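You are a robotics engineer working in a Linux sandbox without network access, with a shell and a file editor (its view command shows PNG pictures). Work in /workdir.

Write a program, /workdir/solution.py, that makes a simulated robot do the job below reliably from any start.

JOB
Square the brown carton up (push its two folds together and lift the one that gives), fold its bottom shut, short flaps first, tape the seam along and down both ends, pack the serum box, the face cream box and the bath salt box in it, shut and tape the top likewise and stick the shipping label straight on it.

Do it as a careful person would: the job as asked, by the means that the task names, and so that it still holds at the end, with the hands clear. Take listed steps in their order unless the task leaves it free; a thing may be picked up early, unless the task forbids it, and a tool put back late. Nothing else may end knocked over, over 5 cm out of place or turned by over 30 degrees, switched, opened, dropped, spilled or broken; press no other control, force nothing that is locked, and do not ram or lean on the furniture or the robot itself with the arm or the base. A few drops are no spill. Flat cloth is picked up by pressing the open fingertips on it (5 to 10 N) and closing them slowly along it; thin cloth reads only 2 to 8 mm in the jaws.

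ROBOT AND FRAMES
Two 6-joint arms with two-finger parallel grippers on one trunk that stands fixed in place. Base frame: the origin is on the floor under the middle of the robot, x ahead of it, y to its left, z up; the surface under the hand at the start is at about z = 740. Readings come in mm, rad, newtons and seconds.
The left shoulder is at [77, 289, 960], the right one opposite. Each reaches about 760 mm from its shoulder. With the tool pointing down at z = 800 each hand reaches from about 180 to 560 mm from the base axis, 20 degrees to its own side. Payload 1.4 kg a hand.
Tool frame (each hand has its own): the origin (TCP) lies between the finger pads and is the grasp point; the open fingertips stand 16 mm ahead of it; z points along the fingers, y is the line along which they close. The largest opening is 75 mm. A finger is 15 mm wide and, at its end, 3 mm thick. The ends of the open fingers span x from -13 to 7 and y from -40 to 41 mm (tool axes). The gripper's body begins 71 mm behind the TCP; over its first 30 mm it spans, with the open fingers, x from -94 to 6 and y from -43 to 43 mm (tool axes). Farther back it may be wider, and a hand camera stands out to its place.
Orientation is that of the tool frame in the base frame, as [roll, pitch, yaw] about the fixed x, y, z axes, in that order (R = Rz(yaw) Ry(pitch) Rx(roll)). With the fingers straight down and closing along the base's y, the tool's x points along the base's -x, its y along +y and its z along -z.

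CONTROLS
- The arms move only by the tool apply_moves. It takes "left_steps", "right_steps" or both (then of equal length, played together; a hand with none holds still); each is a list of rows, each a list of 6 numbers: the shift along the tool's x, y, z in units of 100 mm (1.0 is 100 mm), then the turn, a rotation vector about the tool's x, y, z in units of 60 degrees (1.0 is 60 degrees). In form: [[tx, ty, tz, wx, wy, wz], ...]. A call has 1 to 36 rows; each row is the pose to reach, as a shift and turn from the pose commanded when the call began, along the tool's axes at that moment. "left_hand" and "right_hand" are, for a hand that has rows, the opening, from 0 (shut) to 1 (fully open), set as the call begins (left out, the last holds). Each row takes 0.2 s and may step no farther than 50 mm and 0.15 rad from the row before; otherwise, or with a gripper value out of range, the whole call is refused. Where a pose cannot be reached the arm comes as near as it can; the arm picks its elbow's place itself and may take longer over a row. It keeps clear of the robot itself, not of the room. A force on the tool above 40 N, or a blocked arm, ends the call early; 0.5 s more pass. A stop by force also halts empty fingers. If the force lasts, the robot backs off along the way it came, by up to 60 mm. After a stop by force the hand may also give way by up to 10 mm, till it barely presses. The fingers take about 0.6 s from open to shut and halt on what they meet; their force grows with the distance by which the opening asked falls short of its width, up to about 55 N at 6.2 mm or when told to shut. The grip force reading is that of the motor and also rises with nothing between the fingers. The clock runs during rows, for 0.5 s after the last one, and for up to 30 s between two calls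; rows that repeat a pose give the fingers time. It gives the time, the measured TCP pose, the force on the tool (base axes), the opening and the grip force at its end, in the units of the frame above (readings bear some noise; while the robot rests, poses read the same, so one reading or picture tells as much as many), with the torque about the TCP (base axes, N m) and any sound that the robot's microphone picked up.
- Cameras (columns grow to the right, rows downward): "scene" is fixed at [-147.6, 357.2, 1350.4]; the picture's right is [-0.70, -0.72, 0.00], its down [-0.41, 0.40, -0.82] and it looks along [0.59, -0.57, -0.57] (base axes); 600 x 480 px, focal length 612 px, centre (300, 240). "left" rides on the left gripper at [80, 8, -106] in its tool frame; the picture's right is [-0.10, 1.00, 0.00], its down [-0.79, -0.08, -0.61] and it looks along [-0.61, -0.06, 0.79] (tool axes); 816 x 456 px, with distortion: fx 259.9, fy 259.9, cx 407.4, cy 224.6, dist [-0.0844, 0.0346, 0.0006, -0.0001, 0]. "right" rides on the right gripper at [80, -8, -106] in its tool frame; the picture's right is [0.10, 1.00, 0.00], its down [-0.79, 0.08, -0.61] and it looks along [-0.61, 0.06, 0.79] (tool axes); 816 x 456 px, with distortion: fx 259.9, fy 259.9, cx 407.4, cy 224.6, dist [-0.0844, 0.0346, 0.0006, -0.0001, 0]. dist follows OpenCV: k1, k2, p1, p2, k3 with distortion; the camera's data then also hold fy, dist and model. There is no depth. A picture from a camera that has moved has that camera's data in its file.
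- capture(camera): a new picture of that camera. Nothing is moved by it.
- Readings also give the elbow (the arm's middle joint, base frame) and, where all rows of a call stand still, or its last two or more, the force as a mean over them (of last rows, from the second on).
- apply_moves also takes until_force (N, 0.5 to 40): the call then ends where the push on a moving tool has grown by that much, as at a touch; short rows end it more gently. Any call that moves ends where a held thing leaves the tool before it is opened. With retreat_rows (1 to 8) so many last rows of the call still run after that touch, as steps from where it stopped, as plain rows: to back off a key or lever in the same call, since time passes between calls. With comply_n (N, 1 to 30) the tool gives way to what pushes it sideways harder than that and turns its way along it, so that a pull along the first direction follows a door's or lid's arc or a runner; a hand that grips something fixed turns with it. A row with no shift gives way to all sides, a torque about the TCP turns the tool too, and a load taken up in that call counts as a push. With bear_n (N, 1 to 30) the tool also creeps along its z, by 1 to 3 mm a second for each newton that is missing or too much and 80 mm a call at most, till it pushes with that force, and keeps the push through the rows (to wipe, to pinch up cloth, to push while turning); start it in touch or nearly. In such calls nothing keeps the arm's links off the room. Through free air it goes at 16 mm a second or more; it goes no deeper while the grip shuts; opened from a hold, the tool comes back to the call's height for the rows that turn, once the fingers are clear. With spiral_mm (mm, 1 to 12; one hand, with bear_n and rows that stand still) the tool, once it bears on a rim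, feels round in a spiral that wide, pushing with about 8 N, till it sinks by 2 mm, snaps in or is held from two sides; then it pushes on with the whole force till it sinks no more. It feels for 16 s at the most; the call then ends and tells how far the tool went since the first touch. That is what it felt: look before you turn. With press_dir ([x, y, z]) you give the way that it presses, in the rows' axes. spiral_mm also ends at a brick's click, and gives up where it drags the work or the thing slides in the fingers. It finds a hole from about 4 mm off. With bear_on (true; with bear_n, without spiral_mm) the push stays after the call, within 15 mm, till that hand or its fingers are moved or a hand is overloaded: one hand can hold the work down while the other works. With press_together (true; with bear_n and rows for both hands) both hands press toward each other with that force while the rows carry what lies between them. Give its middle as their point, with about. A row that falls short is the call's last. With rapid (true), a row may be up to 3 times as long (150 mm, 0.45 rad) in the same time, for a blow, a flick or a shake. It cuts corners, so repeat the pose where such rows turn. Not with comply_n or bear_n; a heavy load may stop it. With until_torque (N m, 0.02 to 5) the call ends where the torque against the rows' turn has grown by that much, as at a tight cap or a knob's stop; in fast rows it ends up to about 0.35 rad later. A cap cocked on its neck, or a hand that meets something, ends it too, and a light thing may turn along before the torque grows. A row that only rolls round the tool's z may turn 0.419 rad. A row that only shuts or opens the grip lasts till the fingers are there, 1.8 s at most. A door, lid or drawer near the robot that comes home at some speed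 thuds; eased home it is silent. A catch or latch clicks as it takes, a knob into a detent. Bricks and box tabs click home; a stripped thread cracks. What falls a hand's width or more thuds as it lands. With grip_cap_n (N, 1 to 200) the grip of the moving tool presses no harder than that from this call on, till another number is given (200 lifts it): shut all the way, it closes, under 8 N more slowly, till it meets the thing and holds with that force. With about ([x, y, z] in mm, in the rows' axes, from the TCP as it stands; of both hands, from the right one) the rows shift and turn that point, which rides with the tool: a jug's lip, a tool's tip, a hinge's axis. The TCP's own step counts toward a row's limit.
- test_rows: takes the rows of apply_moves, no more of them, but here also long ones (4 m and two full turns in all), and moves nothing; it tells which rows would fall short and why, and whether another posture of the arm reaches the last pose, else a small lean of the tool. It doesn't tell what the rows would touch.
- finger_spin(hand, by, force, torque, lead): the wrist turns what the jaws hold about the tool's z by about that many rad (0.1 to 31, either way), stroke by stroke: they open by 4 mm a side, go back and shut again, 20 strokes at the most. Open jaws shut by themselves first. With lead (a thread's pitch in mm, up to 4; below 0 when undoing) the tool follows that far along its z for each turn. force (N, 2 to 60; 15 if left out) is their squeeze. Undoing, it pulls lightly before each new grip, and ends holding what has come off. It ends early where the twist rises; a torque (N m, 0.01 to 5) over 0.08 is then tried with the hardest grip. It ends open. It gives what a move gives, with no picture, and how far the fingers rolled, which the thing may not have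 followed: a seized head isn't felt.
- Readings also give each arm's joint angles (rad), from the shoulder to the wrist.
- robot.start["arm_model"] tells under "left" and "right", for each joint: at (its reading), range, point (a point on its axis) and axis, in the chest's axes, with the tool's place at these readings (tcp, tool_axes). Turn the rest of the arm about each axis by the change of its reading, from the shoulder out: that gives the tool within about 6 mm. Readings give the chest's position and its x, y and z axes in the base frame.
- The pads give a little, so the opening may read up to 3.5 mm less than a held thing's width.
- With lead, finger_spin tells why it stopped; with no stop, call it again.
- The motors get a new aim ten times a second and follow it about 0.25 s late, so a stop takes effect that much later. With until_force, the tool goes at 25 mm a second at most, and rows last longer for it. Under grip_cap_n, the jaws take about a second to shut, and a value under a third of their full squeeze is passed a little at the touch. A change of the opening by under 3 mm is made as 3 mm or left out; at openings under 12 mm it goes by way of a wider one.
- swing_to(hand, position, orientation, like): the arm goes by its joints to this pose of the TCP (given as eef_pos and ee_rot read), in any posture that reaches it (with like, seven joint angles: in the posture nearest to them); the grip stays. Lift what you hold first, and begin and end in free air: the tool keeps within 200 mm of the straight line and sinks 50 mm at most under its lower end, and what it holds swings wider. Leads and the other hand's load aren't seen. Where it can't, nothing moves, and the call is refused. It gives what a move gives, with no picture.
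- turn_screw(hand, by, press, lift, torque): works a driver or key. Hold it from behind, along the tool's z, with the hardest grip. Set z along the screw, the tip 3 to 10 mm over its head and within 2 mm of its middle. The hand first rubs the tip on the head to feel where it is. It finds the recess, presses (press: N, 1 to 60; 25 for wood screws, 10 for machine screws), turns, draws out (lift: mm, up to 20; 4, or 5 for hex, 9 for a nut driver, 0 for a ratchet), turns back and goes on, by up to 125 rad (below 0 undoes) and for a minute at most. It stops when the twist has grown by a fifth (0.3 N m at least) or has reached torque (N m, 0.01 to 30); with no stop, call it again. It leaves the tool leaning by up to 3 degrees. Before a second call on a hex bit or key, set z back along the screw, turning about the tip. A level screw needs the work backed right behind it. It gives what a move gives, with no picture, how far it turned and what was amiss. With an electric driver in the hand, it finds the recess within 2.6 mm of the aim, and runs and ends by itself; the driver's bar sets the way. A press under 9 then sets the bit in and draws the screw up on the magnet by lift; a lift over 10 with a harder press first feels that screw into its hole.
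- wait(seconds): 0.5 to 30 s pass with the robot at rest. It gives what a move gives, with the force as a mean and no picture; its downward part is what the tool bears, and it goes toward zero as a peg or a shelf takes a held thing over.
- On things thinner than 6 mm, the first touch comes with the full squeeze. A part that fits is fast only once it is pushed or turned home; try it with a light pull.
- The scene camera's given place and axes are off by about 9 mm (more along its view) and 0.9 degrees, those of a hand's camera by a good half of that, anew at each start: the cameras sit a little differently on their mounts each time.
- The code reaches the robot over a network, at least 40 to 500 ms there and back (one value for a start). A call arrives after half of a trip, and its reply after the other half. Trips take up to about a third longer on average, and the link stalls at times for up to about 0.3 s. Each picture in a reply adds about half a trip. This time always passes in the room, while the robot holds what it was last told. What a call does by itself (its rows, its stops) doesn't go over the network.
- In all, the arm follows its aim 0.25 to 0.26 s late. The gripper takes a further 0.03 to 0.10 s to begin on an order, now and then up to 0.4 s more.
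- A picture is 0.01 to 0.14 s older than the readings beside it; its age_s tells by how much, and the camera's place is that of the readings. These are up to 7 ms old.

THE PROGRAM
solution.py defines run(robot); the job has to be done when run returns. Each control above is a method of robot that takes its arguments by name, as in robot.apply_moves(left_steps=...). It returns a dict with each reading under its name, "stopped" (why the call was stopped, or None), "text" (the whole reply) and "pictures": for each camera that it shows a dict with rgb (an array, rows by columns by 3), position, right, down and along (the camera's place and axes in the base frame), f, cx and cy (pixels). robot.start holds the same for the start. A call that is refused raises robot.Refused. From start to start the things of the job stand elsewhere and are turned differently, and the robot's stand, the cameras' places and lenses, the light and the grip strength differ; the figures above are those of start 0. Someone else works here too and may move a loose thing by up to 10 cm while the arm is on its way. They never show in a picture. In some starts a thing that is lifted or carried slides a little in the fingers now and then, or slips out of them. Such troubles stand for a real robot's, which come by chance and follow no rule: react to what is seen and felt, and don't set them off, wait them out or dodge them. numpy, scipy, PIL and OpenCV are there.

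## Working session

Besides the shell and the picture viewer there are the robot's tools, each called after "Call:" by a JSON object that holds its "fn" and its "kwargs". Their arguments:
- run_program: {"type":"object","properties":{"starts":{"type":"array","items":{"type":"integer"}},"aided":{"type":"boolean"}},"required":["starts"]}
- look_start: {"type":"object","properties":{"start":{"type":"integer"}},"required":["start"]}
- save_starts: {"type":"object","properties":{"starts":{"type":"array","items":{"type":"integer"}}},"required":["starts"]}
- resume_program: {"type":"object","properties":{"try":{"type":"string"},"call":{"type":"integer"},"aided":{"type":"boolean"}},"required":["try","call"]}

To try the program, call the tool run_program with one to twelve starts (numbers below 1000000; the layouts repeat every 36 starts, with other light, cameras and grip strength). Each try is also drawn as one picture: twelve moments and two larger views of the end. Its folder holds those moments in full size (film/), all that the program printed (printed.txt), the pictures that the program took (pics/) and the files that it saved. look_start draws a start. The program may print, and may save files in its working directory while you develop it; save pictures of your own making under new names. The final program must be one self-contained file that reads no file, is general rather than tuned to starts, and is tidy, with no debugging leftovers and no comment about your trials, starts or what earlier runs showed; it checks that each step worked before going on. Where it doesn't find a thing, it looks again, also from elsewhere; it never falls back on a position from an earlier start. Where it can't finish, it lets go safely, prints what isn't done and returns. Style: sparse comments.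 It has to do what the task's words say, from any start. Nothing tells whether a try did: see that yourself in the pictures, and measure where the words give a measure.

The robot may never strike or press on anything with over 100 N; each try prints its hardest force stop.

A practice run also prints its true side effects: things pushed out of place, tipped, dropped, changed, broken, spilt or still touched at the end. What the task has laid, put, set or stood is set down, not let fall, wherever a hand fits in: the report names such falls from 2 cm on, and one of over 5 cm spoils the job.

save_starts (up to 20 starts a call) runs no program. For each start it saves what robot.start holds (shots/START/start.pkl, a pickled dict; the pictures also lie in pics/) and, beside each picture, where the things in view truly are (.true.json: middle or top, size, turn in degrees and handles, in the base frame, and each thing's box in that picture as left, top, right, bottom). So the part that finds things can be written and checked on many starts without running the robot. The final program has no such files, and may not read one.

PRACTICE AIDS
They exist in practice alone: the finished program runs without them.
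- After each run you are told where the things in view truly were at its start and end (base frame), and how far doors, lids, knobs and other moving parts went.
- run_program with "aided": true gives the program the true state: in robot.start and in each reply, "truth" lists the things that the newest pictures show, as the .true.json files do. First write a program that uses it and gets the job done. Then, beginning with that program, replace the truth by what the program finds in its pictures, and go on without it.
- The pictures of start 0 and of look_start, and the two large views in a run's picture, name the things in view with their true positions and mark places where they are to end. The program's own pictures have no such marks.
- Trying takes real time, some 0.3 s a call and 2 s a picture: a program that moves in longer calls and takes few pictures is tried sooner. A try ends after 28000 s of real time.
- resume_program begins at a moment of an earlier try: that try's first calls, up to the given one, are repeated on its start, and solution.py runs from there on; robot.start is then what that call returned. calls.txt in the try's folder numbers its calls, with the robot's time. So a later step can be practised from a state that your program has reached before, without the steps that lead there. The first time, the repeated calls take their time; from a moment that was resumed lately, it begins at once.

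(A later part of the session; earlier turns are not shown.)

```bash
cd /workdir; cat lib/c_flaps.py; cat lib/f_turn.py
```

```text
from b5_look import *


# ---------------------------------------------------------------- the flaps

FOLDER = dict(L="left", B="left", R="right", F="right")
LONG_ANGLES = np.array([20.0, 45, 65, 84])
# Radius, angle, push and the share of the flap's first angle. In turn one finger backs its flap low down while the other bends its own.
SPREADING = dict(R=np.array([(94, 0, 0, 1), (62, 6, 0, 1), (62, -32, 4, 0), (62, -32, 4, 0), (62, -4, 0, 0), (38, -2, 0, 0), (38, -24, 4, 0),
                             (38, -24, 4, 0), (38, 2, 0, 0)]),
                 L=np.array([(94, 0, 0, 1), (38, 10, 0, 1), (38, -12, 4, 1), (38, -12, 4, 1), (38, 6, 0, 1), (62, 4, 0, 1), (62, -32, 4, 0),
                             (62, -32, 4, 0), (62, -2, 0, 0)]))
CREASING_PUSH = 8.0
SHORT_ANGLES = np.array([0.0, 25, 50, 75, 100, 128])


class Folder(Finder):
    def flap_ways(self, hand, name, bends=()):
        """Ways to pinch a long flap, take the carton to its stand by it and there bend it through some angles."""
        c, back = self.carton, pose([0, 0, -58])
        goal = c.at(np.r_[self.stand, min(c.shear, 0) if bends else c.shear, c.state[4:]])
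        grid = np.r_[grid_of(range(-75, 76, 25), (52,), range(-60, 61, 15), (1, -1)), grid_of((-101,), (56,), (-90, -70, -50), (1, -1))]
        T = np.stack([c.flap_grasp(name, c.angle[name], *grid.T)] + [goal.flap_grasp(name, a, *grid.T) for a in (c.angle[name], *bends)], 1)
        w = Ways(self.arms[hand], np.concatenate([T[:, :1] @ back, T, T[:, -1:] @ back], 1), 34)
        w.bonus -= 0.005 * (np.abs(grid[:, 0]) + np.abs(grid[:, 2]))[w.index]
        return w.clear("carton", c.parts(name), 12, [0, 1]).clear("room", self.room(), 25)

    def lead_flaps(self, paths):
        near = {h: paths[h][0] if h in paths else resting_pose(h) for h in HANDS}
        self.approach_carton(lambda: self.travel(self.around(), dict.fromkeys(paths, 36), **near), list(paths))
        self.go(mm=15, **{h: T[1] for h, T in paths.items()})
        if max([self.grip(hand, 35, 3) for hand in paths]) > 8:
            raise Failed("the flap is not in the hand")
        self.go(mm=10, rad=0.06, hold=1, **{h: [shifted(T[1], 4 * Z), shifted(T[2], 4 * Z), *T[2:-1]] for h, T in paths.items()})
        self.show('led')  #D
        self.carton.state = np.r_[self.stand, self.carton.state[3:]]
        self.go(hold=2, grips=dict.fromkeys(paths, 30), options=dict(grip_cap_n=200))
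        self.go(mm=22, **{h: T[-1] for h, T in paths.items()})

    def shift(self):
        """Slides the standing carton to its place by one of its long flaps."""
        w = max((self.flap_ways(h, k) for h in HANDS for k in "FB"), key=lambda w: w.score()[0])
        self.lead_flaps({w.arm.hand: w.best()})

    def centre(self, margin=lambda c: 1.0, far=48):
        """Shifts the carton back to its stand if it has strayed far, or to where the arms have little margin."""
        def fine():
            off = strayed(self.carton.state, self.stand) + 1.5 * abs(self.carton.yaw - self.stand[2])
            return off < 14 or off < far and margin(self.carton) > 0.25

        self.persist(self.shift, self.track, fine, 3, lambda: margin(self.carton) > 0)

    def reach_flaps(self, opening, goals):
        grips, goals = dict.fromkeys(HANDS, opening), {FOLDER[k]: T for k, T in goals.items()}
        self.approach_carton(lambda: self.travel(self.around(), grips, **goals), HANDS)

    def spread_long(self):
        """Both hands bend the long flaps outward, so that the short ones pass between them."""
        ways = lambda: [self.flap_ways(FOLDER[k], k, (-17, -35, -35, -12)) for k in "BF"]
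        self.centre(lambda c: min(w.margin() for w in ways()), 110)
        self.lead_flaps(dict(zip(HANDS, best_pair(*ways(), (0, 1, 2)))))
        self.carton.angle.update(F=-12.0, B=-12.0)
        self.carton.state = np.r_[self.stand, min(self.carton.shear, 5), self.carton.state[4:]]

    def spread_short(self):
        """Two fingers bend the short flaps outward, so that a hand fits into the carton."""
        self.centre()
        c, ways, forces = self.carton, [], {}
        for name, keys in sorted(SPREADING.items()):
            (at, out, _), first = c.hinge(name), max(c.angle[name], 0.0)
            radius, angles, forces[name] = keys[:, :1], keys[:, 1] + first * keys[:, 3], keys[:, 2:3] * out
            d, n = c.flap_axes(name, angles)
            T = fingertip_paths(at + radius * d - 2 * n, -n, facing=-0.45)
            T[:, 0, :3, 3] -= (12 + 0.3 * first) * out
            pushing = np.flatnonzero(keys[:, 2])
            w = Ways(self.arms[FOLDER[name]], T).slope([c.flap(name, a) for a in angles[pushing]], pushing, 0.2)
            ways.append(w.clear("carton", c.parts(name), 15).clear("room", self.room(), 25))
        paths = dict(zip("LR", best_pair(*ways, (0, 1, 4))))
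        self.reach_flaps(0, {k: T[0] for k, T in paths.items()})
        self.go(mm=11, rows=2, **{FOLDER[k]: list(zip(T, forces[k])) for k, T in paths.items()})
        self.show('spread')  #D
        self.go(**{FOLDER[k]: T[0] for k, T in paths.items()})
        c.angle.update(L=-11.0, R=-11.0)

    def short_ways(self, c):
        grid = grid_of((-12, 0, 12, 24, 36), (-8, 0, 8, 16), (-12, -6, 0, 6, 12), (-14, 0, 14), (-34, -24))
        first, final, pitch, twist, aside = grid.T
        ways = []
        for name in "LR":
            at, out, _ = c.hinge(name)
            d, n = c.flap_axes(name, np.r_[min(c.angle[name], 0), SHORT_ANGLES[1:]])
            lean = first[:, None] + (final - first)[:, None] * SHORT_ANGLES / SHORT_ANGLES[-1]
            R = rot(Z, twist)[:, None] @ rot(np.cross(Z, out), lean) @ rot(out, pitch)[:, None] @ frame(-Z, -c.across)
            outward = np.sign(R[0, 0, :, 1] @ out)
            tips = np.tile(at + 55 * d + 3.5 * n, (len(grid), 1, 1))
            tips[:, -1] = at - 15 * out - 38 * Z - 29 * outward * R[:, -1, :, 1]
            w = Ways(self.arms[FOLDER[name]], pose(tips + aside[:, None, None] * c.across - R @ (TIP - 39 * outward * Y), R), 75)
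            w.bonus -= 0.01 * (np.abs(twist) + np.abs(final) + 2 * np.maximum(-first, 0))[w.index]
            ways.append(w.clear("flaps", [c.flap(k, -12) for k in "FB"], 14).clear("room", self.room(), 25, [0, -1]))
        return ways

    def fold_short(self):
        """Each open hand bends a short flap in with its inner finger, then pinches it toward its wall."""
        c = self.carton
        paths = dict(zip("LR", best_pair(*self.short_ways(c), (-3, -2))))
        normals = {k: c.flap_axes(k, SHORT_ANGLES)[1] for k in paths}
        push = np.interp(SHORT_ANGLES, [0, 25, 100, 128], [0, 3.2, 4.2, 3.5])[:, None]
        self.reach_flaps(75, {k: shifted(T[0], 22 * normals[k][0]) for k, T in paths.items()})
        self.go(mm=12, **{FOLDER[k]: list(zip(T, -push * normals[k])) + [(T[-1], -2 * Z)] for k, T in paths.items()})
        self.show('in')  #D
        self.go(grips=dict.fromkeys(HANDS, 17), hold=5, options=dict(grip_cap_n=200))
        self.show('pinched')  #D
        c.angle.update({k: 91.0 if self.arms[FOLDER[k]].opening < 28 else 72.0 for k in paths})
        self.go(grips=dict.fromkeys(HANDS, 75), hold=2)
        self.go(**{FOLDER[k]: [T[-2], shifted(T[1], 40 * Z)] for k, T in paths.items()})

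    def long_ways(self, c, name):
        """The left hand takes a long flap by its near end and rolls it in."""
        tilt, flip = grid_of((4, 8, 12, 16, 22, 30), (1, -1)).T
        angles = np.r_[c.angle[name], np.maximum(LONG_ANGLES, c.angle[name] + 2)]
        T = np.stack([c.flap_grasp(name, a, -103, 61, tilt - 90, flip) for a in angles], 1)
        w = Ways(self.left, np.concatenate([T[:, :1] @ pose([0, 0, -50]), T], 1), 4)
        w.margins["reach"] = w.margins["reach"] + 0.7
        return w.clear("flap", [c.flap("F" if name == "B" else "B")], 20).clear("room", self.room(), 25).pressing(-CREASING_PUSH * Z, slice(2, None))

    def fold_long(self, name):
        """Creases a long flap; the hand bears down on it, so that the carton neither slides nor tips."""
        c = self.carton
        near, *T = self.long_ways(c, name).best()
        self.approach_carton(lambda: self.reach("left", near, 36), ["left"])
        self.go(mm=15, left=T[0])
        self.grip("left", 45, 3)
        self.show('flap held')  #D
        self.go(mm=12, rad=0.1, left=[(T[0], -6 * Z)] + [(K, self.left.bearable(K, -CREASING_PUSH * Z)) for K in T[1:]])
        self.call("wait", seconds=5)
        self.show('creased')  #D
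        self.go(mm=12, left=[(T[-2], -5 * Z), (T[-3], -2 * Z)])
        c.angle[name] = 44.0
        self.ungrip("left", 24, 1, left=T[-3])
        self.go(mm=20, left=T[-3] @ pose([0, 0, -50]))

    def folded(self, names, least):
        return min(self.carton.angle[k] for k in names) > least

    def open_wide(self, names):
        act = self.spread_long if names == "BF" else self.spread_short
        self.persist(act, self.track, lambda: max(self.carton.angle[k] for k in names) < -3, 3,
                     lambda: max(self.carton.angle[k] for k in names) < 4)

    def fold_flaps(self):
        def short():
            self.open_wide("BF")
            self.centre(lambda c: min(w.margin() for w in self.short_ways(c)))
            self.fold_short()

        def long(name):
            self.centre(lambda c: self.long_ways(c, name).margin())
            self.fold_long(name)

        self.persist(short, self.track, lambda: self.folded("LR", 80))
        for name in "BF":
            self.persist(lambda: long(name), self.track, lambda: self.folded(name, 40), 3, lambda: self.folded(name, 33))
from d_tape import *


# ---------------------------------------------------------------- turning and shifting the carton

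MOVABLE = ("flat carton", *SIZES)
CORNERS = np.array([[x, y, z] for x in (-113.5, 113.5) for y in (-78.5, 78.5) for z in (-54, 126)])
# Places of the standing carton at which both arms can fold and tape it, the handiest first.
STANDS = np.array([[470, -218, -48], [465, -238, -49], [458, -258, -51], [450, -278, -53.0]])


def rolled(yaw, roll):
    """The carton's axes; at a roll of 90 it stands bottom up, at 180 it lies open to the robot."""
    return rot(heading(yaw), -roll) @ np.column_stack([heading(yaw), -Z, heading(yaw + 90)])


def resting(corners, R):
    return TABLE - (corners @ R.T)[:, 2].min()


def ground_balls(u0, u1, v0, v1, up=10.0):
    """Small spheres along the outline of a rectangle."""
    P = pieces(rectangle(u0, u1, v0, v1, up))[0]
    return np.c_[P, np.full(len(P), 5.0)]


class Turner(Taper):
    def choose_stand(self):
        gap = clearance(moved_balls(placed(STANDS), ground_balls(-114, 114, -79, 79)), self.things(*MOVABLE))
        self.stand = STANDS[np.argmax(np.minimum(gap, 50) - 3 * np.arange(len(STANDS)))]
        trace('stand', self.stand, gap)  #D

    def tip_ways(self, place, rim, *but):
        """The hand's way from the upper flap of the lying carton: through the air, and then about the carton's foot."""
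        grid = grid_of((8, 16, 24, 34), range(-45, 46, 15), (1, -1), (-15, 0, 15))
        first, skew, flip, aside = grid[grid[:, 1] * grid[:, 2] >= -15].T
        foot = np.array([0, -78.5, TABLE + 50 - rim])
        start, end = (np.r_[(p[:2] + (rolled(p[2], roll) @ foot)[:2]), p[2]] for p, roll in ((place, 180), (self.stand, 270)))
        keys = []
        for roll, bend, share, lift in ((0, 0, 0, 0), (0, 0.7 * first, 0, 0), (first + 2, 0, 0.1, 22), (38 + first / 4, 0, 0.6, 32), (58, 0, 0.9, 26),
                                        (75, 0, 1, 12), (82, -4, 1, -1), (90, -10, 1, -1)):
            x, y, yaw = start + (end - start) * share
            K, D, H = (rolled(yaw, 180 + a + 0 * first) for a in (roll, roll + bend, np.maximum(roll + bend, first)))
            R = rot(H[:, :, 1], skew) @ frame(-H[:, :, 2], -flip[:, None] * H[:, :, 0])
            T = pose([x, y, TABLE + lift] + K @ ([0, 76.75, 50.5] - foot) + 58 * D[:, :, 2] + aside[:, None] * K[:, :, 0], R)
            keys += [T] if keys else [T @ pose([0, 0, -55]), T]
        w = Ways(self.right, np.stack(keys, 1), 40)
        w.bonus -= (0.015 * first + 0.005 * np.abs(skew) + 0.005 * np.abs(aside))[w.index]
        return w.clear("room", self.room(*but), 25)

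    def tip_up(self):
        """Takes the lying carton by its upper flap and stands it up, that flap on top."""
        c = self.carton
        T = self.tip_ways(c.state[:3], c.rim).best()
        self.approach_carton(lambda: self.reach("right", T[0], 46), ["right"])
        self.go(mm=15, right=T[1])
        self.grip("right", 30, 1, rows=3, right=T[1:3])
        self.show('gripped')  #D
        self.go(mm=16, rad=0.08, hold=1, right=[(K, f * Z) for K, f in zip(T[3:], (1.5, 1.5, 1.5, 1.5, 0, -3))])
        self.show('stands')  #D
        self.carton = Carton(self.stand, c.rim)
        self.ungrip("right", 40, 3, right=T[-1])
        self.go(mm=20, right=T[-1] @ pose([0, 0, -65]))

    def lying_place(self, *but):
        """Where the carton can be laid down and taken up again."""
        P = grid_of(np.arange(max(self.edge + 135, 440), 545, 20), np.arange(-300, -110, 30), (-90, -78, -65))
        margin = np.minimum(clearance(moved_balls(placed(P), ground_balls(-125, 125, -140, 75)), self.things(*but)) / 30, 1.2)
        cost = np.linalg.norm(P - self.stand, axis=1) / 500
        for i in np.flatnonzero(margin > 0.5 * margin.max()):
            margin[i] = min(margin[i], self.tip_ways(P[i], ON_BOTTOM, *but).margin())
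        trace('lying', P[np.argmax(margin - cost)], margin[np.argmax(margin - cost)])  #D
        return P[np.argmax(margin - cost)]

    def lay_over(self, place, squeeze=5.0):
        """Pinches both end walls and rolls the carton away from the robot onto its side."""
        c, pivot, yaw = self.carton, np.array([0.0, 50.0, 6.0]), place[2]
        end = place[:2] + (rolled(yaw, 180) @ pivot)[:2]
        stages = [(c.centre + (rolled(c.yaw, 90) @ pivot)[:2], c.yaw, 90, 0)]
        stages += [(end + s * heading(yaw + 90)[:2], yaw, roll, push)
                   for roll, s, push in ((90, -105, 0), (108, -105, 0.3), (128, -58, 1), (150, 8, 1), (165, 12, 0.3), (180, 0, 0.3))]
        P = np.array([np.r_[p, resting(CORNERS - pivot, rolled(y, roll))] for p, y, roll, _ in stages])
        yaws, rolls, push = np.array([s[1:] for s in stages], float).T
        walls = [box(p + rolled(y, r) @ ([0, 0, 36] - pivot), rolled(y, r), [113.5, 85, 95]) for p, y, r in zip(P, yaws, rolls)]
        along = np.interp(rolls, [90, 140, 180], [-0.6, 0.4, 0])
        turns = np.array([rot(Z, k * (yaws - yaw)) @ rot(heading(yaw), -a * along) for k in (1, 0.6) for a in (0, 20, 40)])
        paths, out = {}, {h: -SIDE[h] * heading(yaws) for h in HANDS}
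        for h, n in out.items():
            w = Ways(self.arms[h], fingertip_paths(P + 113.5 * n, n, turns, 0.2))
            w.margins["corner"] = np.abs(dot(w.T[..., :3, 1], n)).min(1) / 0.4
            w.bonus += 0.6 * rotvec(w.T[:, 1, :3, :3] @ np.swapaxes(w.T[:, 3, :3, :3], 1, 2)) @ heading(yaw)
            paths[h] = w.slope(walls, range(len(P))).clear("room", self.room(), 20).best()
        near = {h: shifted(T[0], 30 * out[h][0]) for h, T in paths.items()}
        self.approach_carton(lambda: self.travel(self.around(), dict.fromkeys(HANDS, 0), **near), HANDS)
        self.go(mm=12, **{h: shifted(T[0], 3 * out[h][0]) for h, T in paths.items()})
        keys = {h: [(T, -squeeze * n - p * Z) for T, n, p in zip(paths[h], out[h], push)] for h in HANDS}
        self.go(rows=4, hold=1, **{h: k[0] for h, k in keys.items()})
        self.show('pinch')  #D
        self.carton = Lying(place, ON_BOTTOM)
        self.go(mm=16, hold=1, **{h: k[1:] for h, k in keys.items()})
        self.show('lying')  #D
        self.go(rows=3, **{h: [T[-1], shifted(T[-1], 30 * out[h][-1] + 10 * Z)] for h, T in paths.items()})

    def stand_up(self):
        lying = self.carton
        self.persist(self.tip_up, lambda: self.track(lying), lambda: not isinstance(self.carton, Lying))

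    def turn_over(self):
        standing, place = self.carton, self.lying_place()
        self.persist(lambda: self.lay_over(place), lambda: self.track(standing), lambda: isinstance(self.carton, Lying))
        self.stand_up()
```

```bash
cd /workdir; cat lib/b_motion.py
```

```text
from a_geom import *
def trace(*a):  #D
    f = lambda w, i=0: w.arm.hand[0] + ':' + ','.join(f'{k[:4]}{m[i]:.1f}' for k, m in w.margins.items())  #D
    print('   ', *[f(x) if isinstance(x, Ways) else f(*x) if isinstance(x, tuple) and isinstance(x[0], Ways) else np.round(x, 1).tolist() if isinstance(x, (np.ndarray, float, np.floating)) else x for x in a], flush=True)  #D


# ---------------------------------------------------------------- moving

STIFFNESS = np.array([80.0, 80, 80, 10, 10, 10])
STICTION = np.array([.005, .012, .011, .010, .008, .007])
NO_FORCE = np.zeros(3)


class Failed(Exception):
    pass


class Stopped(Failed):
    pass


class Moved(Failed):
    pass


class Arm:
    """One arm: its calibration, what it was told, and what it holds."""

    def __init__(self, hand):
        self.hand = hand
        self.base, self.offset, self.mount = np.eye(4), np.zeros(6), nominal_mount(hand)
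        self.q = self.read = self.command = self.aim = None
        self.opening = self.width = 75.0
        self.push, self.play, self.gripping = NO_FORCE, np.zeros(6), False
        self.wood = np.zeros(3, np.float32)
        self.release()

    def hold(self, balls, weight=0.0, centre=NO_FORCE, lever=NO_FORCE):
        self.held, self.weight, self.centre, self.lever = balls, weight, centre, lever

    def release(self):
        self.hold(np.zeros((0, 4)))

    def tool(self, q):
        return self.base @ fk(self.hand, q + self.offset)

    @property
    def at(self):
        return self.tool(self.q)

    @property
    def goal(self):
        return self.tool(self.aim)

    def solve(self, T):
        """Joint readings for a true tool pose, and their least distance to a limit."""
        q, spare = ik(self.hand, inv(self.base) @ T)
        q = q - self.offset
        return q, np.minimum(np.minimum(q - Q_LO, Q_HI - q).min(-1), 3 * spare)

    def balls(self, q, opening=None):
        """Spheres round the hand, what it holds and, last of all, five along the forearm."""
        points, _, T = links(self.hand, q + self.offset)
        B = np.r_[hand_balls(self.width if opening is None else opening), self.held]
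        k = np.linspace(0, 1, 5)[:, None]
        P = np.concatenate([B[:, :3] @ np.swapaxes(T[..., :3, :3], -1, -2) + T[..., None, :3, 3],
                            points[..., 3:4, :] * (1 - k) + points[..., 2:3, :] * k], -2)
        radii = np.broadcast_to(np.r_[B[:, 3], 46, 38, 38, 45, 55][:, None], P.shape[:-1] + (1,))
        return np.concatenate([put(self.base, P), radii], -1).astype(np.float32)

    def lag(self, q, force):
        """How far the soft joints give under a force of the tool and the weight that it carries."""
        points, axes, T = links(self.hand, q)
        levers = lambda p: np.cross(axes, ((T[..., :3, 3] + spun(T, p))[..., None, :] - points) / 1000)
        return (dot(levers(self.lever), force[..., None, :]) + self.weight * levers(self.centre)[..., 2]) / STIFFNESS

    def bearable(self, T, force):
        """The force, lessened so that the wrist does not give far enough to count as blocked."""
        q = self.solve(T)[0]
        turn = apart(fk(self.hand, q), fk(self.hand, q + self.lag(q, force)))[1]
        return force * (0.28 / np.maximum(turn, 0.28))[..., None]

    def told(self, T, force):
        """Spheres round the bare arm as it is commanded; by this the robot judges what the arm would meet."""
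        q = self.solve(T)[0]
        q = np.clip(q + self.lag(q, force), Q_LO, Q_HI)
        return np.delete(self.balls(q, 26.0), slice(-5 - len(self.held), -5), -2)

    def order(self, q, force):
        self.play = np.clip(self.play + 1.5 * (q - self.aim), -STICTION, STICTION)
        self.aim, self.push = q, force
        return fk(self.hand, np.clip(q + self.play + self.lag(q, force), Q_LO + .01, Q_HI - .01))

    def exerted(self):
        """The force of the tool, by how far the joints trail their command."""
        idle = self.lag(self.q, NO_FORCE)
        J = np.array([self.lag(self.q, e) - idle for e in np.eye(3)]).T
        return np.linalg.lstsq(J, ik(self.hand, self.command)[0] - self.q - self.play - idle, rcond=None)[0]


class Ways:
    """Candidate tool paths (candidates x keys) of one arm, scored by their worst margin; 1 is ample."""

    def __init__(self, arm, T, opening=0.0, count=600):
        q, room = arm.solve(T)
        keep = np.argsort(-room.min(1))[:max(int((room.min(1) > 0.08).sum()), 10)]
        self.arm, self.T, self.index, self.count = arm, T[keep], keep, count
        self.balls = arm.balls(q[keep], opening)
        self.margins = {"reach": room[keep].min(1) / 0.25, "trunk": (clearance(self.balls[..., :-3, :], TRUNK).min(1) - 2) / 15}
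        self.bonus = -0.12 * np.abs(q[keep, 0] - arm.aim).max(-1)

    def clear(self, name, boxes, mm, keys=slice(None), first=0):
        self.margins[name] = clearance(self.balls[:, keys, first:], boxes).min(1) / mm
        return self.prune()

    def slope(self, touched, keys, give=0.0):
        """The fingers have to stand off what their tips touch."""
        far = np.minimum(np.linalg.norm(hand_balls(0)[4:, :3] - TIP, axis=1), 70)
        gaps = [box_gap(self.balls[:, k, 4:4 + len(far)], *b) / far for k, b in zip(keys, touched)]
        self.margins["slope"] = (np.min(gaps, (0, 2)) + give) / 0.25
        return self.prune()

    def pressing(self, force, keys=slice(None)):
        """The arm has to be able to press with this force."""
        force = self.arm.bearable(self.T[:, keys], force)
        self.margins["trunk"] = np.minimum(self.margins["trunk"], clearance(self.arm.told(self.T[:, keys], force)[..., :-3, :], TRUNK).min(1) / 10)
        strength = np.linalg.norm(force, axis=-1).min(1)
        self.bonus += 0.25 * (strength - strength.max())
        return self.prune()

    def score(self):
        M = np.array(list(self.margins.values()))
        return np.minimum(M.min(0), 1.3) + 0.2 * np.minimum(M, 2).mean(0) + self.bonus

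    def prune(self, count=None):
        keep = np.argsort(-self.score())[:count or self.count]
        self.T, self.balls, self.index, self.bonus = self.T[keep], self.balls[keep], self.index[keep], self.bonus[keep]
        self.margins = {k: m[keep] for k, m in self.margins.items()}
        return self

    def margin(self, i=0):
        return np.min([m[i] for m in self.margins.values()], 0)

    def by_group(self, groups, size):
        """The best margin in each group of size candidates."""
        best = np.full(groups, -9.0)
        np.maximum.at(best, self.index // size, self.margin(slice(None)))
        return best

    def best(self):
        trace('way', self.arm.hand, self)  #D
        if self.margin() < 0:
            raise Failed("the hand cannot get there")
        return list(self.T[0])


def best_pair(a, b, keys=(-1,)):
    """The best two ways of the two arms that keep apart."""
    ia, ib = (np.unique(np.geomspace(1, len(w.T), 36).astype(int) - 1) for w in (a, b))
    A, B = (w.balls[i][:, [min(k, w.T.shape[1] - 1) for k in keys], ::2] for w, i in ((a, ia), (b, ib)))
    gap = np.array([ball_gap(one, B).min(1) for one in A])
    sa, sb = a.score()[ia][:, None], b.score()[ib][None]
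    i, j = np.unravel_index(np.argmax(np.minimum(np.minimum(sa, sb), (gap - 15) / 22) + 0.3 * (sa + sb)), gap.shape)
    trace('pair', round(float(gap[i, j])), (a, ia[i]), (b, ib[j]))  #D
    if min(a.margin(ia[i]), b.margin(ib[j]), gap[i, j]) < 0:
        raise Failed("the hands cannot get there")
    return a.T[ia[i]], b.T[ib[j]]


POINTING = orientations(-Z, 96)


def fingertip_paths(points, normals, turns=None, facing=0.15):
    """Poses of shut fingers whose tips touch a surface at the points, in all orientations that face it."""
    R = POINTING[:, None] if turns is None else (turns[:, None] @ POINTING[None, :, None]).reshape(-1, len(points), 3, 3)
    R = np.broadcast_to(R, (len(R), len(points), 3, 3))
    R = R[(dot(R[..., 2], normals) < -facing).all(1)]
    return touching(points, normals, R)


def touching(points, normals, R):
    tips = TIP_CORNERS @ np.swapaxes(R, -1, -2)
    middle = tips.mean(-2)
    sunk = dot(tips, normals[..., None, :]).min(-1) - dot(middle, normals)
    return pose(points - middle - sunk[..., None] * normals, R)


def resting_pose(hand):
    return pose([300, 380 * SIDE[hand], 980], frame([0.2, 0, -1], -X))


class Mover:
    def __init__(self, robot):
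        self.robot, self.heard = robot, ""
        self.arms = {h: Arm(h) for h in HANDS}
        self.left, self.right = self.arms["left"], self.arms["right"]
        self.rng = np.random.default_rng(0)
        self.note(robot.start)
        for arm in self.arms.values():
            arm.command, arm.aim = arm.read, arm.q

    def note(self, reply):
        for h, arm in self.arms.items():
            if h + "_eef_pos" in reply:
                arm.read = pose(reply[h + "_eef_pos"], Rotation.from_euler("xyz", reply[h + "_ee_rot"]).as_matrix())
                arm.q, arm.opening = np.delete(reply[h + "_joint angles"], 2), reply[h + "_opening"]
        return reply

    def call(self, name, **args):
        return self.note(getattr(self.robot, name)(**args))

    def play(self, paths, grips=None, hold=0, fast=False, **options):
        """Runs lists of (joint readings, force) as rows."""
        grips = grips or {}
        paths = {h: paths.get(h) or [(self.arms[h].aim, self.arms[h].push)] for h in {*paths, *grips}}
        if not paths:
            return
        count = max(map(len, paths.values())) + hold
        keys = {h: [self.arms[h].order(*p[min(i, len(p) - 1)]) for i in range(count)] for h, p in paths.items()}
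        for h, width in grips.items():
            self.arms[h].width, self.arms[h].gripping = width, False
            options[h + "_hand"] = width / 75.0
        if fast:
            options["rapid"] = True
        rows, resumes = self.rows(keys, fast), 4
        while rows:
            steps = {}
            for h, p in rows.items():
                D = inv(self.arms[h].command) @ np.array(p[:36])
                steps[h + "_steps"] = np.c_[D[:, :3, 3] / 100, rotvec(D[:, :3, :3]) / (np.pi / 3)].tolist()
                self.arms[h].command = p[:36][-1]
            reply = self.call("apply_moves", **steps, **options)
            self.heard += "".join(line for line in reply["text"].splitlines() if line.startswith("heard"))
            if not reply["stopped"] and "out of reach" not in reply["text"]:
                rows = {h: p[36:] for h, p in rows.items() if p[36:]}
                continue
            # A stop resets the commands of both arms. A hand that only touched a thing may also be said to have lost it.
            lost = re.search(r"row (\d+) \((\w+) hand\): the held thing", reply["stopped"] or "")
            if not (lost and resumes) or self.arms[lost[2]].gripping:
                self.settle()
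                raise Stopped(reply["stopped"] or "a pose is out of reach")
            left = {h: p[min(int(lost[1]), len(p)) - 1:] for h, p in rows.items()}
            keys = {h: left.get(h) or [arm.command] * len(next(iter(left.values()))) for h, arm in self.arms.items()}
            self.resync()
            rows, resumes = self.rows({h: [blend(self.arms[h].command, p[0], 0.5)] + p for h, p in keys.items()}, fast), resumes - 1

    def rows(self, keys, fast):
        """The commands that lead through the keys in steps that are allowed."""
        limit = np.array([49.0, 0.148]) * (3 if fast else 1)
        legs = {h: list(zip([self.arms[h].command] + p, p)) for h, p in keys.items()}
        parts = np.max([[np.max(apart(*leg) / limit) for leg in p] for p in legs.values()], 0).astype(int) + 1
        return {h: [blend(*leg, (j + 1) / n) for leg, n in zip(p, parts) for j in range(n)] for h, p in legs.items()}

    def resync(self):
        """Sets the arms' commands to where they stand."""
        for arm in self.arms.values():
            arm.command = arm.read
            with contextlib.suppress(self.robot.Refused):
                self.call("swing_to", hand=arm.hand, position=arm.read[:3, 3].tolist(), like=np.insert(arm.q, 2, 0.0).tolist(),
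                          orientation=Rotation.from_matrix(arm.read[:3, :3]).as_euler("xyz").tolist())

    def settle(self):
        self.resync()
        for arm in self.arms.values():
            arm.aim, arm.push, arm.play = arm.q, NO_FORCE, np.zeros(6)

    def grip(self, hand, force, hold, **goal):
        self.go(grips={hand: 0}, hold=hold, options=dict(grip_cap_n=force), **goal)
        self.arms[hand].gripping = True
        return self.arms[hand].opening

    def ungrip(self, hand, opening, hold, **goal):
        self.go(grips={hand: opening}, hold=hold, options=dict(grip_cap_n=200), **goal)

    def go(self, mm=35.0, rad=0.12, rows=1, grips=None, hold=0, options=None, **goals):
        """Straight moves, in step for both hands, through lists of poses or of (pose, force)."""
        legs = {}
        for h, G in goals.items():
            G = [g if isinstance(g, tuple) else (g, NO_FORCE) for g in (G if isinstance(G, list) else [G])]
            legs[h] = [(self.arms[h].goal, self.arms[h].push)] + G
        paths = {h: [] for h in legs}
        for i in range(max(map(len, legs.values()), default=1) - 1):
            moving = {h: L[i:i + 2] for h, L in legs.items() if i + 1 < len(L)}
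            n = max([rows] + [int(np.ceil(np.max(apart(a[0], b[0]) / np.array([mm, rad])))) for a, b in moving.values()])
            for h, ((A, f), (B, g)) in moving.items():
                for s in np.arange(1, n + 1) / n:
                    paths[h].append((self.arms[h].solve(blend(A, B, s))[0], f + (g - f) * s))
        self.play(paths, grips, hold, **(options or {}))

    def curve(self, arm, goal, boxes, other, opening, margin=25.0):
        """A joint-space curve to goal that keeps off the boxes and the other arm, and how badly it fails to."""
        s = np.linspace(0, 1, 25)[:, None]
        line, bows = arm.aim + s * (goal - arm.aim), np.c_[3 * s * (1 - s) ** 2, 3 * s * s * (1 - s)]

        def gaps(Q):
            B = arm.balls(Q, opening)
            gap = np.minimum(clearance(B, boxes), clearance(B[..., :-3, :], TRUNK) + 6)
            return B, gap if other is None else np.minimum(gap, ball_gap(B, other) - 35)

        ends, end_gaps = gaps(line[[0, -1]])

        def cost(bend):
            Q = np.clip(line + bows @ bend, np.minimum(Q_LO + .05, line), np.maximum(Q_HI - .05, line))
            Q[..., 2] = np.maximum(Q[..., 2], np.minimum(0.55, line[:, 2]))
            B, gap = gaps(Q)
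            away = [np.linalg.norm(B[..., ::6, :3] - e[::6, :3], axis=-1).min(-1) for e in ends]
            need = np.minimum(margin, np.minimum(end_gaps[0] + 0.15 * away[0], end_gaps[1] + 0.15 * away[1]) - 2)
            T = fk(arm.hand, Q)
            mm, rad = apart(T[..., 1:, :, :], T[..., :-1, :, :])
            short = np.maximum(need - gap, 0)
            return np.maximum(mm / 45, rad / 0.14).sum(-1) + short.sum(-1) + 2 * short.max(-1), short.max(-1), Q

        best = [c[0] for c in cost(np.zeros((1, 2, 6)))]
        for attempt in range(4):
            if best[1] < 4 + 2 * attempt:
                break
            mean, spread = np.zeros((2, 6)), np.full((2, 6), 0.3 + 0.15 * attempt)
            for _ in range(7):
                bend = mean + spread * self.rng.standard_normal((40, 2, 6))
                bend[0] = mean
                total, short, Q = cost(bend)
                elite = np.argsort(total)[:6]
                mean, spread = bend[elite].mean(0), 0.5 * spread + 0.4 * bend[elite].std(0)
                if total[elite[0]] < best[0]:
                    best = [total[elite[0]], short[elite[0]], Q[elite[0]]]
        return best[2], best[1]

    def travel(self, boxes, grips=None, speed=1.0, **goals):
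        """Free moves round the obstacles, of both hands at once where they can pass each other."""
        grips = grips or {}
        wide = {h: max(arm.width, grips.get(h, 0)) for h, arm in self.arms.items()}
        goal = {h: self.arms[h].solve(T)[0] for h, T in goals.items()}
        shape = lambda h, q: self.arms[h].balls(q, wide[h])
        if len(goal) == 2:
            plan = {h: self.curve(self.arms[h], goal[h], boxes, None, wide[h]) for h in HANDS}
            gap = ball_gap(*(shape(h, plan[h][0]) for h in HANDS))
            if gap.min() < min(58, gap[0] - 2, gap[-1] - 2):
                first = max(HANDS, key=lambda h: ball_gap(shape(h, plan[h][0]), shape(OTHER[h], self.arms[OTHER[h]].aim)).min())
                for h in (first, OTHER[first]):
                    self.travel(boxes, {k: v for k, v in grips.items() if k == h}, speed, **{h: goals[h]})
                return
        else:
            plan = {h: self.curve(self.arms[h], goal[h], boxes, shape(OTHER[h], self.arms[OTHER[h]].aim), wide[h]) for h in goal}
        if max(short for _, short in plan.values()) > 18:
            raise Failed("no free way for the arm")
        steps = [apart(T[1:], T[:-1]) for T in (fk(h, Q) for h, (Q, _) in plan.items())]
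        time = np.r_[0, np.cumsum(np.max([np.maximum(mm / 45, rad / 0.135) for mm, rad in steps], 0) / speed + 1e-6)]
        when = np.linspace(0, time[-1], int(time[-1]) + 2)[1:]
        paths = {h: [(q, NO_FORCE) for q in np.array([np.interp(when, time, c) for c in Q.T]).T] for h, (Q, _) in plan.items()}
        self.play(paths, grips, fast=speed > 1)
```

```bash
cd /workdir; cat w/lq.sh; for s in 9 0; do echo "--- $s"; grep -nE "=====|RETRY|failed|MOVED|AGAIN|not done|led" runs/091_start$s/log.txt | cut -c1-200; done; wc -l runs/091_start9/log.txt; tail -60 runs/091_start9/log.txt | cut -c1-260
```

```text
# lq.sh RUN FROM TO : compact log between call numbers
python - "$@" <<'P'
import sys,re
run,a,b=sys.argv[1],int(sys.argv[2]),int(sys.argv[3]); w=int(sys.argv[4]) if len(sys.argv)>4 else 150; n=0
for l in open(f'/workdir/runs/{run}/log.txt'):
    m=re.match(r'\[(\d+)\]| *# (\d+)',l)
    if m: n=int(m[1] or m[2])
    if not a<=n<=b or re.search(r'othe[0-9-]',l) or 'real=' in l and '=====' not in l: continue
    l=re.sub(r' t=[0-9.]+| real=\d+ cpu=\d+|; the commanded pose is now the measured one| \| l p=\[(29\d|30\d),3[78]\d,9[78]\d\][^|]*| \| r p=\[(29\d|30\d),-3[78]\d,9[78]\d\][^|]*','',l.rstrip().replace(', ',','))
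    print(re.sub(' +',' ',l)[:w])
P
--- 9
1:[0] t=0 real=0 cpu=1    ===== finding the things
10:[28] t=38.7 real=210 cpu=31    ===== squaring the carton up
53:[90] t=202.9 real=685 cpu=42    ===== folding its bottom shut
56:[98] t=228.4 led | l p=[518,-144,970] e=[0,-3,2]/0 W=[0,0,0] o=2.8 | r p=[403,-276,964] e=[-2,1,-4]/0 W=[-1,0,1] o=2.8
69:    RETRY the carton is not to be seen
81:folding its bottom shut failed: the carton is not to be seen
82:[121] t=286.1 real=956 cpu=81    ===== letting go
83:[124] t=299.8 real=986 cpu=81    ===== setting the box down
84:[124] t=299.8 real=986 cpu=81    ===== laying the tape gun down
85:[124] t=299.8 real=986 cpu=81    ===== putting the tape gun back
90:[135] t=319.5 real=1067 cpu=81    ===== clearing the hands
91:not done: folding its bottom shut, taping its bottom, turning it upright, packing the boxes, folding its top shut, taping its top, sticking the label on
--- 0
1:[0] t=0 real=0 cpu=1    ===== finding the things
10:[28] t=31.0 real=149 cpu=33    ===== squaring the carton up
50:[89] t=193.0 real=624 cpu=42    ===== folding its bottom shut
53:[97] t=213.6 led | l p=[518,-143,971] e=[0,-2,3]/1 W=[0,1,0] o=2.9 | r p=[403,-276,964] e=[-2,1,-3]/1 W=[-1,0,1] o=2.9
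66:    RETRY the carton is not to be seen
79:folding its bottom shut failed: the carton is not to be seen
80:[120] t=271.4 real=887 cpu=82    ===== letting go
81:[123] t=284.0 real=908 cpu=82    ===== setting the box down
82:[123] t=284.0 real=908 cpu=82    ===== laying the tape gun down
83:[123] t=284.0 real=908 cpu=82    ===== putting the tape gun back
88:[134] t=301.3 real=948 cpu=82    ===== clearing the hands
89:not done: folding its bottom shut, taping its bottom, turning it upright, packing the boxes, folding its top shut, taping its top, sticking the label on
91 runs/091_start9/log.txt
    way left l:reac1.8,trun5.4,othe2.5,room5.7
    way right r:reac1.4,trun12.4,othe2.1,room5.7
[61] spot flat carton 130 [481, -115, -75] err None [0.61, 136.0, 0.33]
    way left l:reac4.5,trun10.7,room1.7
    way right r:reac2.5,trun12.1,room1.8
[64] spot flat carton 50 [483, -116, -75] err [3, -4, -1] [0.54, 84.0, 0.13]
[67] t=138.3 touch | l p=[445,13,754] e=[-5,12,0]/3 W=[3,-8,-8] o=0.0 | r p=[539,-354,755] e=[-7,14,-5]/3 W=[-1,3,1] o=0.0
[69] t=143.3 shove 30 23 | l p=[447,15,755] e=[2,1,1]/1 W=[1,-7,-5] o=0.0 | r p=[529,-320,849] e=[-4,3,-3]/1 W=[-1,6,-2] o=0.0
[71] t=150.4 astride | l p=[446,15,755] e=[1,2,1]/1 W=[0,-2,-4] o=0.0 | r p=[533,-320,818] e=[2,-3,3]/1 W=[0,0,-1] o=75.0
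[72] t=153.7 99 | l p=[446,16,755] e=[1,3,0]/0 W=[0,-2,-4] o=0.0 | r p=[488,-165,898] e=[0,-3,0]/0 W=[-1,2,-8] o=75.0
[75] t=160.1 136 | l p=[409,140,902] e=[-2,1,-2]/1 W=[0,0,0] o=0.0 | r p=[465,-106,854] e=[-7,-6,0]/2 W=[2,1,-9] o=75.0
    way left l:reac1.8,trun13.2,othe7.5,room3.3
    way right r:reac2.7,trun13.2,othe1.8,room5.7
[80] t=176.8 track Lying [481, -107, -74, -2, -2, 1, -2, -3] err [2, -2, 0, 0, -2, 1, -2, -3] 0.56 134 1
    way right r:reac1.0,trun1.4,room4.5
[82] confirm [-2, -1, 0] 0.63 52 true [-2, 2, 0]
[84] t=187.8 gripped | l p=[300,380,979] e=[0,0,-1]/0 W=[0,0,1] o=0.0 | r p=[378,-122,921] e=[3,-1,9]/4 W=[-1,0,-3] o=3.0
[85] t=194.6 stands | l p=[299,380,979] e=[-1,0,-1]/0 W=[0,0,1] o=0.0 | r p=[510,-156,1005] e=[1,7,31]/4 W=[6,-4,-10] o=3.5
    way left l:reac2.2,trun10.7,othe2.7,room3.6
    way right r:reac1.8,trun13.2,othe2.7,room5.7
[90] t=202.9 track Carton [488, -205, -38, 4, 2, -5, 0, -3] err [5, 1, 0, -1, 3, -5, -1, -2] 0.48 165 4
[90] t=202.9 real=685 cpu=42    ===== folding its bottom shut
    pair 72 l:reac4.2,trun13.2,cart1.6,room6.8 r:reac1.6,trun7.7,cart2.2,room7.8
[94] confirm [-3, 2, -1] 0.67 54 true [-5, -1, 0]
[98] t=228.4 led | l p=[518,-144,970] e=[0,-3,2]/0 W=[0,0,0] o=2.8 | r p=[403,-276,964] e=[-2,1,-4]/0 W=[-1,0,1] o=2.8
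    way left l:reac2.2,trun10.7,othe2.7,room3.6
    way right r:reac1.3,trun7.5,othe2.2,room5.7
    TRUE lying True
[103] t=235.7 track Carton [355, -137, -75, 2, -16, -7, -24, -16] err None 0.11 98 5
    way left l:reac1.7,trun13.2,othe2.5,room5.7
    way right r:reac1.3,trun13.2,othe1.5,room5.7
    TRUE lying True
[106] t=243.5 track Carton [366, -89, -89, 1, 1, 31, 21, 9] err None 0.15 197 5
    way left l:reac2.9,trun13.2,othe4.7,room5.7
    way right r:reac1.3,trun13.2,othe5.4,room4.9
    TRUE lying True
[109] t=251.3 track Carton [277, -107, -92, 1, 106, 104, 32, 104] err None 0.09 302 5
    RETRY the carton is not to be seen
   # 111  heard: thud
    way left l:reac2.2,trun10.7,othe2.7,room3.6
    way right r:reac1.3,trun7.5,othe2.2,room5.7
    TRUE lying True
[115] t=268.5 track Carton [362, -320, -74, 4, -2, -6, -13, 49] err None 0.08 122 5
    way left l:reac1.7,trun13.2,othe2.5,room5.7
    way right r:reac1.3,trun13.2,othe1.5,room5.7
[118] t=276.8 track Carton [330, -83, -75, 4, -1, -13, -13, -12] err None 0.1 162 5
    way left l:reac2.9,trun13.2,othe4.7,room5.7
    way right r:reac1.3,trun13.2,othe5.4,room4.9
[121] t=286.1 track Carton [326, -83, -80, 3, -30, 96, -17, 93] err None 0.1 331 5
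folding its bottom shut failed: the carton is not to be seen
[121] t=286.1 real=956 cpu=81    ===== letting go
[124] t=299.8 real=986 cpu=81    ===== setting the box down
[124] t=299.8 real=986 cpu=81    ===== laying the tape gun down
[124] t=299.8 real=986 cpu=81    ===== putting the tape gun back
    way right r:reac2.5,trun13.2,room4.7
[126] spot gun 50 [360, -564, 30] err [5, -1, 0] [0.7, 39.0, 0.74]
[128] t=309.4 gun gripped | l p=[301,380,980] e=[1,0,0]/0 W=[0,0,0] o=14.0 | r p=[320,-606,761] e=[-1,1,-1]/0 W=[0,0,1] o=21.8
[135] spot gun 50 [518, -479, 16] err [4, -2, 0] [0.65, 35.0, 0.73]
[135] t=319.5 real=1067 cpu=81    ===== clearing the hands
not done: folding its bottom shut, taping its bottom, turning it upright, packing the boxes, folding its top shut, taping its top, sticking the label on
```

```bash
cd /workdir; cat lib/b4_carton.py
```

```text
from b3_find import *


# ---------------------------------------------------------------- the carton

ON_FLAPS, ON_BOTTOM = TABLE + 177, TABLE + 103


class Carton:
    """The carton standing on the table. Its upper flaps are L, R (short) and F, B (long); 0 is upright, 90 shut."""

    period, patches, faint = 180, (), 0.42
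    spread = np.array([20.0, 20, 10, 3, 8, 8, 8, 8])

    def __init__(self, place, rim, **angles):
        self.rim, self.state = rim, np.r_[place[:3], 0.0, [angles.get(k, 0.0) for k in "LRFB"]]

    @property
    def state(self):
        return np.r_[self.centre, self.yaw, self.shear, [self.angle[k] for k in "LRFB"]]

    @state.setter
    def state(self, p):
        self.centre, self.yaw, self.shear, self.angle = np.array(p[:2], float), p[2], p[3], dict(zip("LRFB", p[4:]))
        self.u, self.v, self.across = heading(self.yaw), heading(self.yaw + 90), heading(self.yaw + 90 - self.shear)

    def at(self, state):
        other = copy.copy(self)
        other.state = state
        return other

    def variants(self):
        """The carton as it may be if the last step has gone otherwise."""
        usual = np.array([(0, 0, -6, -6), (90, 90, -10, -10), (90, 90, -10, 42), (90, 90, 42, 42)])
        leaning = [self.at(np.r_[self.state[:3], shear, self.state[4:]]) for shear in (0, 13) if self.rim == ON_FLAPS and abs(shear - self.shear) > 6]
        return leaning + [self.at(np.r_[self.state[:3], 0, angles]) for angles in usual if np.abs(angles - self.state[4:]).sum() > 40]

    def merit(self, views):
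        """What speaks for this state, apart from its edges."""
        return 0.0

    def point(self, u, v, up=0.0):
        return np.r_[self.centre, self.rim + up] + u * self.u + v * self.v

    def hinge(self, name):
        """Middle of the hinge, the way out, and half the hinge's length."""
        sign = 1 if name in "RB" else -1
        if name in "LR":
            return self.point(111.7 * sign, 0, -4), sign * heading(self.yaw - self.shear), 73
        return self.point(0, 0) + 76.7 * sign * self.across, sign * self.v, 110

    def flap_axes(self, name, angle):
        """Direction from the hinge to the free edge, and the outer normal."""
        out, a = self.hinge(name)[1], np.radians(np.asarray(angle, float))[..., None]
        return np.cos(a) * Z - np.sin(a) * out, np.cos(a) * out + np.sin(a) * Z

    def flap(self, name, angle=None):
        at, _, half = self.hinge(name)
        d, n = self.flap_axes(name, self.angle[name] if angle is None else angle)
        return box(at + 37.5 * d, frame(n, d), [37.5, half, 2])

    def flap_grasp(self, name, angle, along, radius, skew, flip):
        """Tool poses that pinch a flap; at a skew of 0 they come over its edge, at -90 from its end at L or F."""
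        (d, n), s, side = self.flap_axes(name, angle), np.radians(skew)[:, None], self.u if name in "FB" else self.across
        z = -np.cos(s) * d - np.sin(s) * side
        at = self.hinge(name)[0] + np.multiply.outer(along, side) + np.multiply.outer(radius, d)
        return pose(at, frame(z, flip[:, None] * np.cross(n, z)))

    def wall(self, name):
        at, out, half = self.hinge(name)
        height = (at[2] - TABLE) / 2
        return box(at - height * Z, frame(out, Z), [height, half + 2, 2])

    def parts(self, but=""):
        return [self.wall(k) for k in "LRFB"] + [self.flap(k) for k in "LRFB" if k not in but]

    def bulk(self):
        top = self.rim + 75 * max(np.cos(np.radians(min(self.angle[k], 90))) for k in "LRFB")
        return [box(np.r_[self.centre, (top + TABLE) / 2], rot(Z, self.yaw), [113.5, 78.5, (top - TABLE) / 2])] + \
            [self.flap(k) for k in "LRFB" if self.angle[k] < -4]

    def flap_edges(self, name, angle):
        at, out, half = self.hinge(name)
        d, n = self.flap_axes(name, angle)
        a, b = (at + 0.5 * n + s * (half - 2) * np.cross(Z, out) for s in (-1, 1))
        return [[a + 76 * d, b + 76 * d], [a + 6 * d, a + 76 * d], [b + 6 * d, b + 76 * d], [a + out, b + out]]

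    def model(self, p):
        c = self.at(p)
        edges = [edge for k in "LRFB" for edge in c.flap_edges(k, c.angle[k])[:3 + (self.angle[k] > 25)]]
        feet = np.array([c.point(0, 0, TABLE + 1 - c.rim) + 113 * a * c.u + 78 * b * c.across for a, b in ((1, 1), (1, -1), (-1, -1), (-1, 1))])
        return np.r_[edges, loop(feet), np.stack([feet, feet + (c.rim - TABLE - 4) * Z], 1)], c.parts()


class Sealed(Carton):
    """The standing carton with its upper flaps taped shut."""

    faint = 0.2

    def __init__(self, place, rim):
        super().__init__(place, rim, **dict.fromkeys("LRFB", 90.0))

    def variants(self):
        return []

    def model(self, p):
        edges, solid = block(-113, 113, -78, 78, 1, self.rim - TABLE + 1)
        return carried(placed(p), edges, [solid])

    def merit(self, views):
        return 0.25 * np.nan_to_num(self.tape_shares(views)[0])

    def tape_shares(self, views):
        """How much of the seam, and of the end walls below it, shows the tape's colour; nan where they are not seen."""
        lines = [[self.point(u, 0, 1) for u in range(-100, 101, 10)]]
        lines += [[self.point(114 * s, 0, -down) for down in range(10, 41, 6)] for s in (-1, 1)]
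        shares = []
        for line in lines:
            P, marks = np.array(line)[:, None] + np.array([-62, -50, -6, 0, 6, 50, 62])[:, None] * self.v, []
            for v in views:
                seen, blue = v.shows(P, self.model(self.state)[1]).all(1), v.colours(v.project(P)) @ [-1, 0, 1]
                if np.linalg.norm(v.project(P[0, 3]) - v.project(P[-1, 3])) > 7:
                    marks += list(np.sort(blue[seen][:, [0, 1, 5, 6]])[:, 1] - blue[seen, 2:5].mean(1) > 0.2)
            shares.append(np.mean(marks) if len(marks) > 3 else np.nan)
        return np.array(shares)


class Lying(Carton):
    """The carton on its wall F, with its upper flaps toward the robot. Its centre is that of this wall."""

    def variants(self):
        return [self.at(np.r_[self.state[:3], shear, 0, 0, 0, 0]) for shear in (0, 18, 36, 54) if self.rim == ON_FLAPS and abs(shear - self.shear) > 8]

    def bulk(self):
        depth = self.rim - TABLE - 50.5
        lean = 78 * np.sin(np.radians(self.shear))
        return [box(np.r_[self.centre, TABLE + 79] + (depth - 126) / 2 * self.v + lean * self.u, rot(Z, self.yaw),
                    [113.5 + abs(lean), (depth + 126) / 2, 79])]

    def model(self, p):
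        laid = pose(78.5 * heading(90 - p[3])[[0, 2, 1]], rot(X, 90)) @ pose([0, 0, 50.5 - self.rim])
        return carried(placed(p) @ laid, *super().model(np.r_[0, 0, 0, p[3:]]))


def support(views, edges, solids, others):
    """How much the pictures speak for each of several sets of edges, which are cut up alike."""
    counts = pieces(edges[0])[2]
    P, D = (np.concatenate(part) for part in zip(*(pieces(e, counts)[:2] for e in edges)))
    total = np.zeros(len(P))
    for v in views:
        seen = v.shows(P, others, solids)
        if seen.any():
            at, normal, worth = v.edges_near(P[seen], D[seen], 5)
            miss = dot(v.project(P[seen]) - at, normal) * np.linalg.norm(P[seen] - v.eye, axis=1) / v.K[0, 0]
            total[seen] += np.clip((worth - Carton.faint) / 0.45, 0, 1) * np.exp(-0.5 * (miss / 3) ** 2) - 0.27
    return total.reshape(len(edges), -1).sum(1)


def follow(views, carton, span, turn, others=()):
    """The carton as the pictures show it near its last state, the share of its edges that was found, and their number."""
    refit = lambda c, p, *reaches: fit(views, c.model, p, c.spread, others, reaches, c.faint)
    last, angles = carton.state, np.arange(-34.0, 112, 2)
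    starts = [last] + [p for p, _ in search(views, carton, last, span, turn)]
    carton = carton.at(max((refit(carton, p, 12, 8, 5) for p in starts), key=lambda f: f[1] + carton.at(f[0]).merit(views))[0])
    for k in "FBLR" if type(carton) is Carton else "":
        worth = support(views, np.array([carton.flap_edges(k, a)[:3] for a in angles]), carton.parts(k), others)
        carton.angle[k] = angles[np.argmax(worth - np.minimum(0.1 * np.abs(angles - last[4 + "LRFB".index(k)]), 3))]
    p, share, count = refit(carton, carton.state, 8, 6, 5, 3.5)
    return carton.at(p), share + 0.5 * carton.at(p).merit(views), count
```

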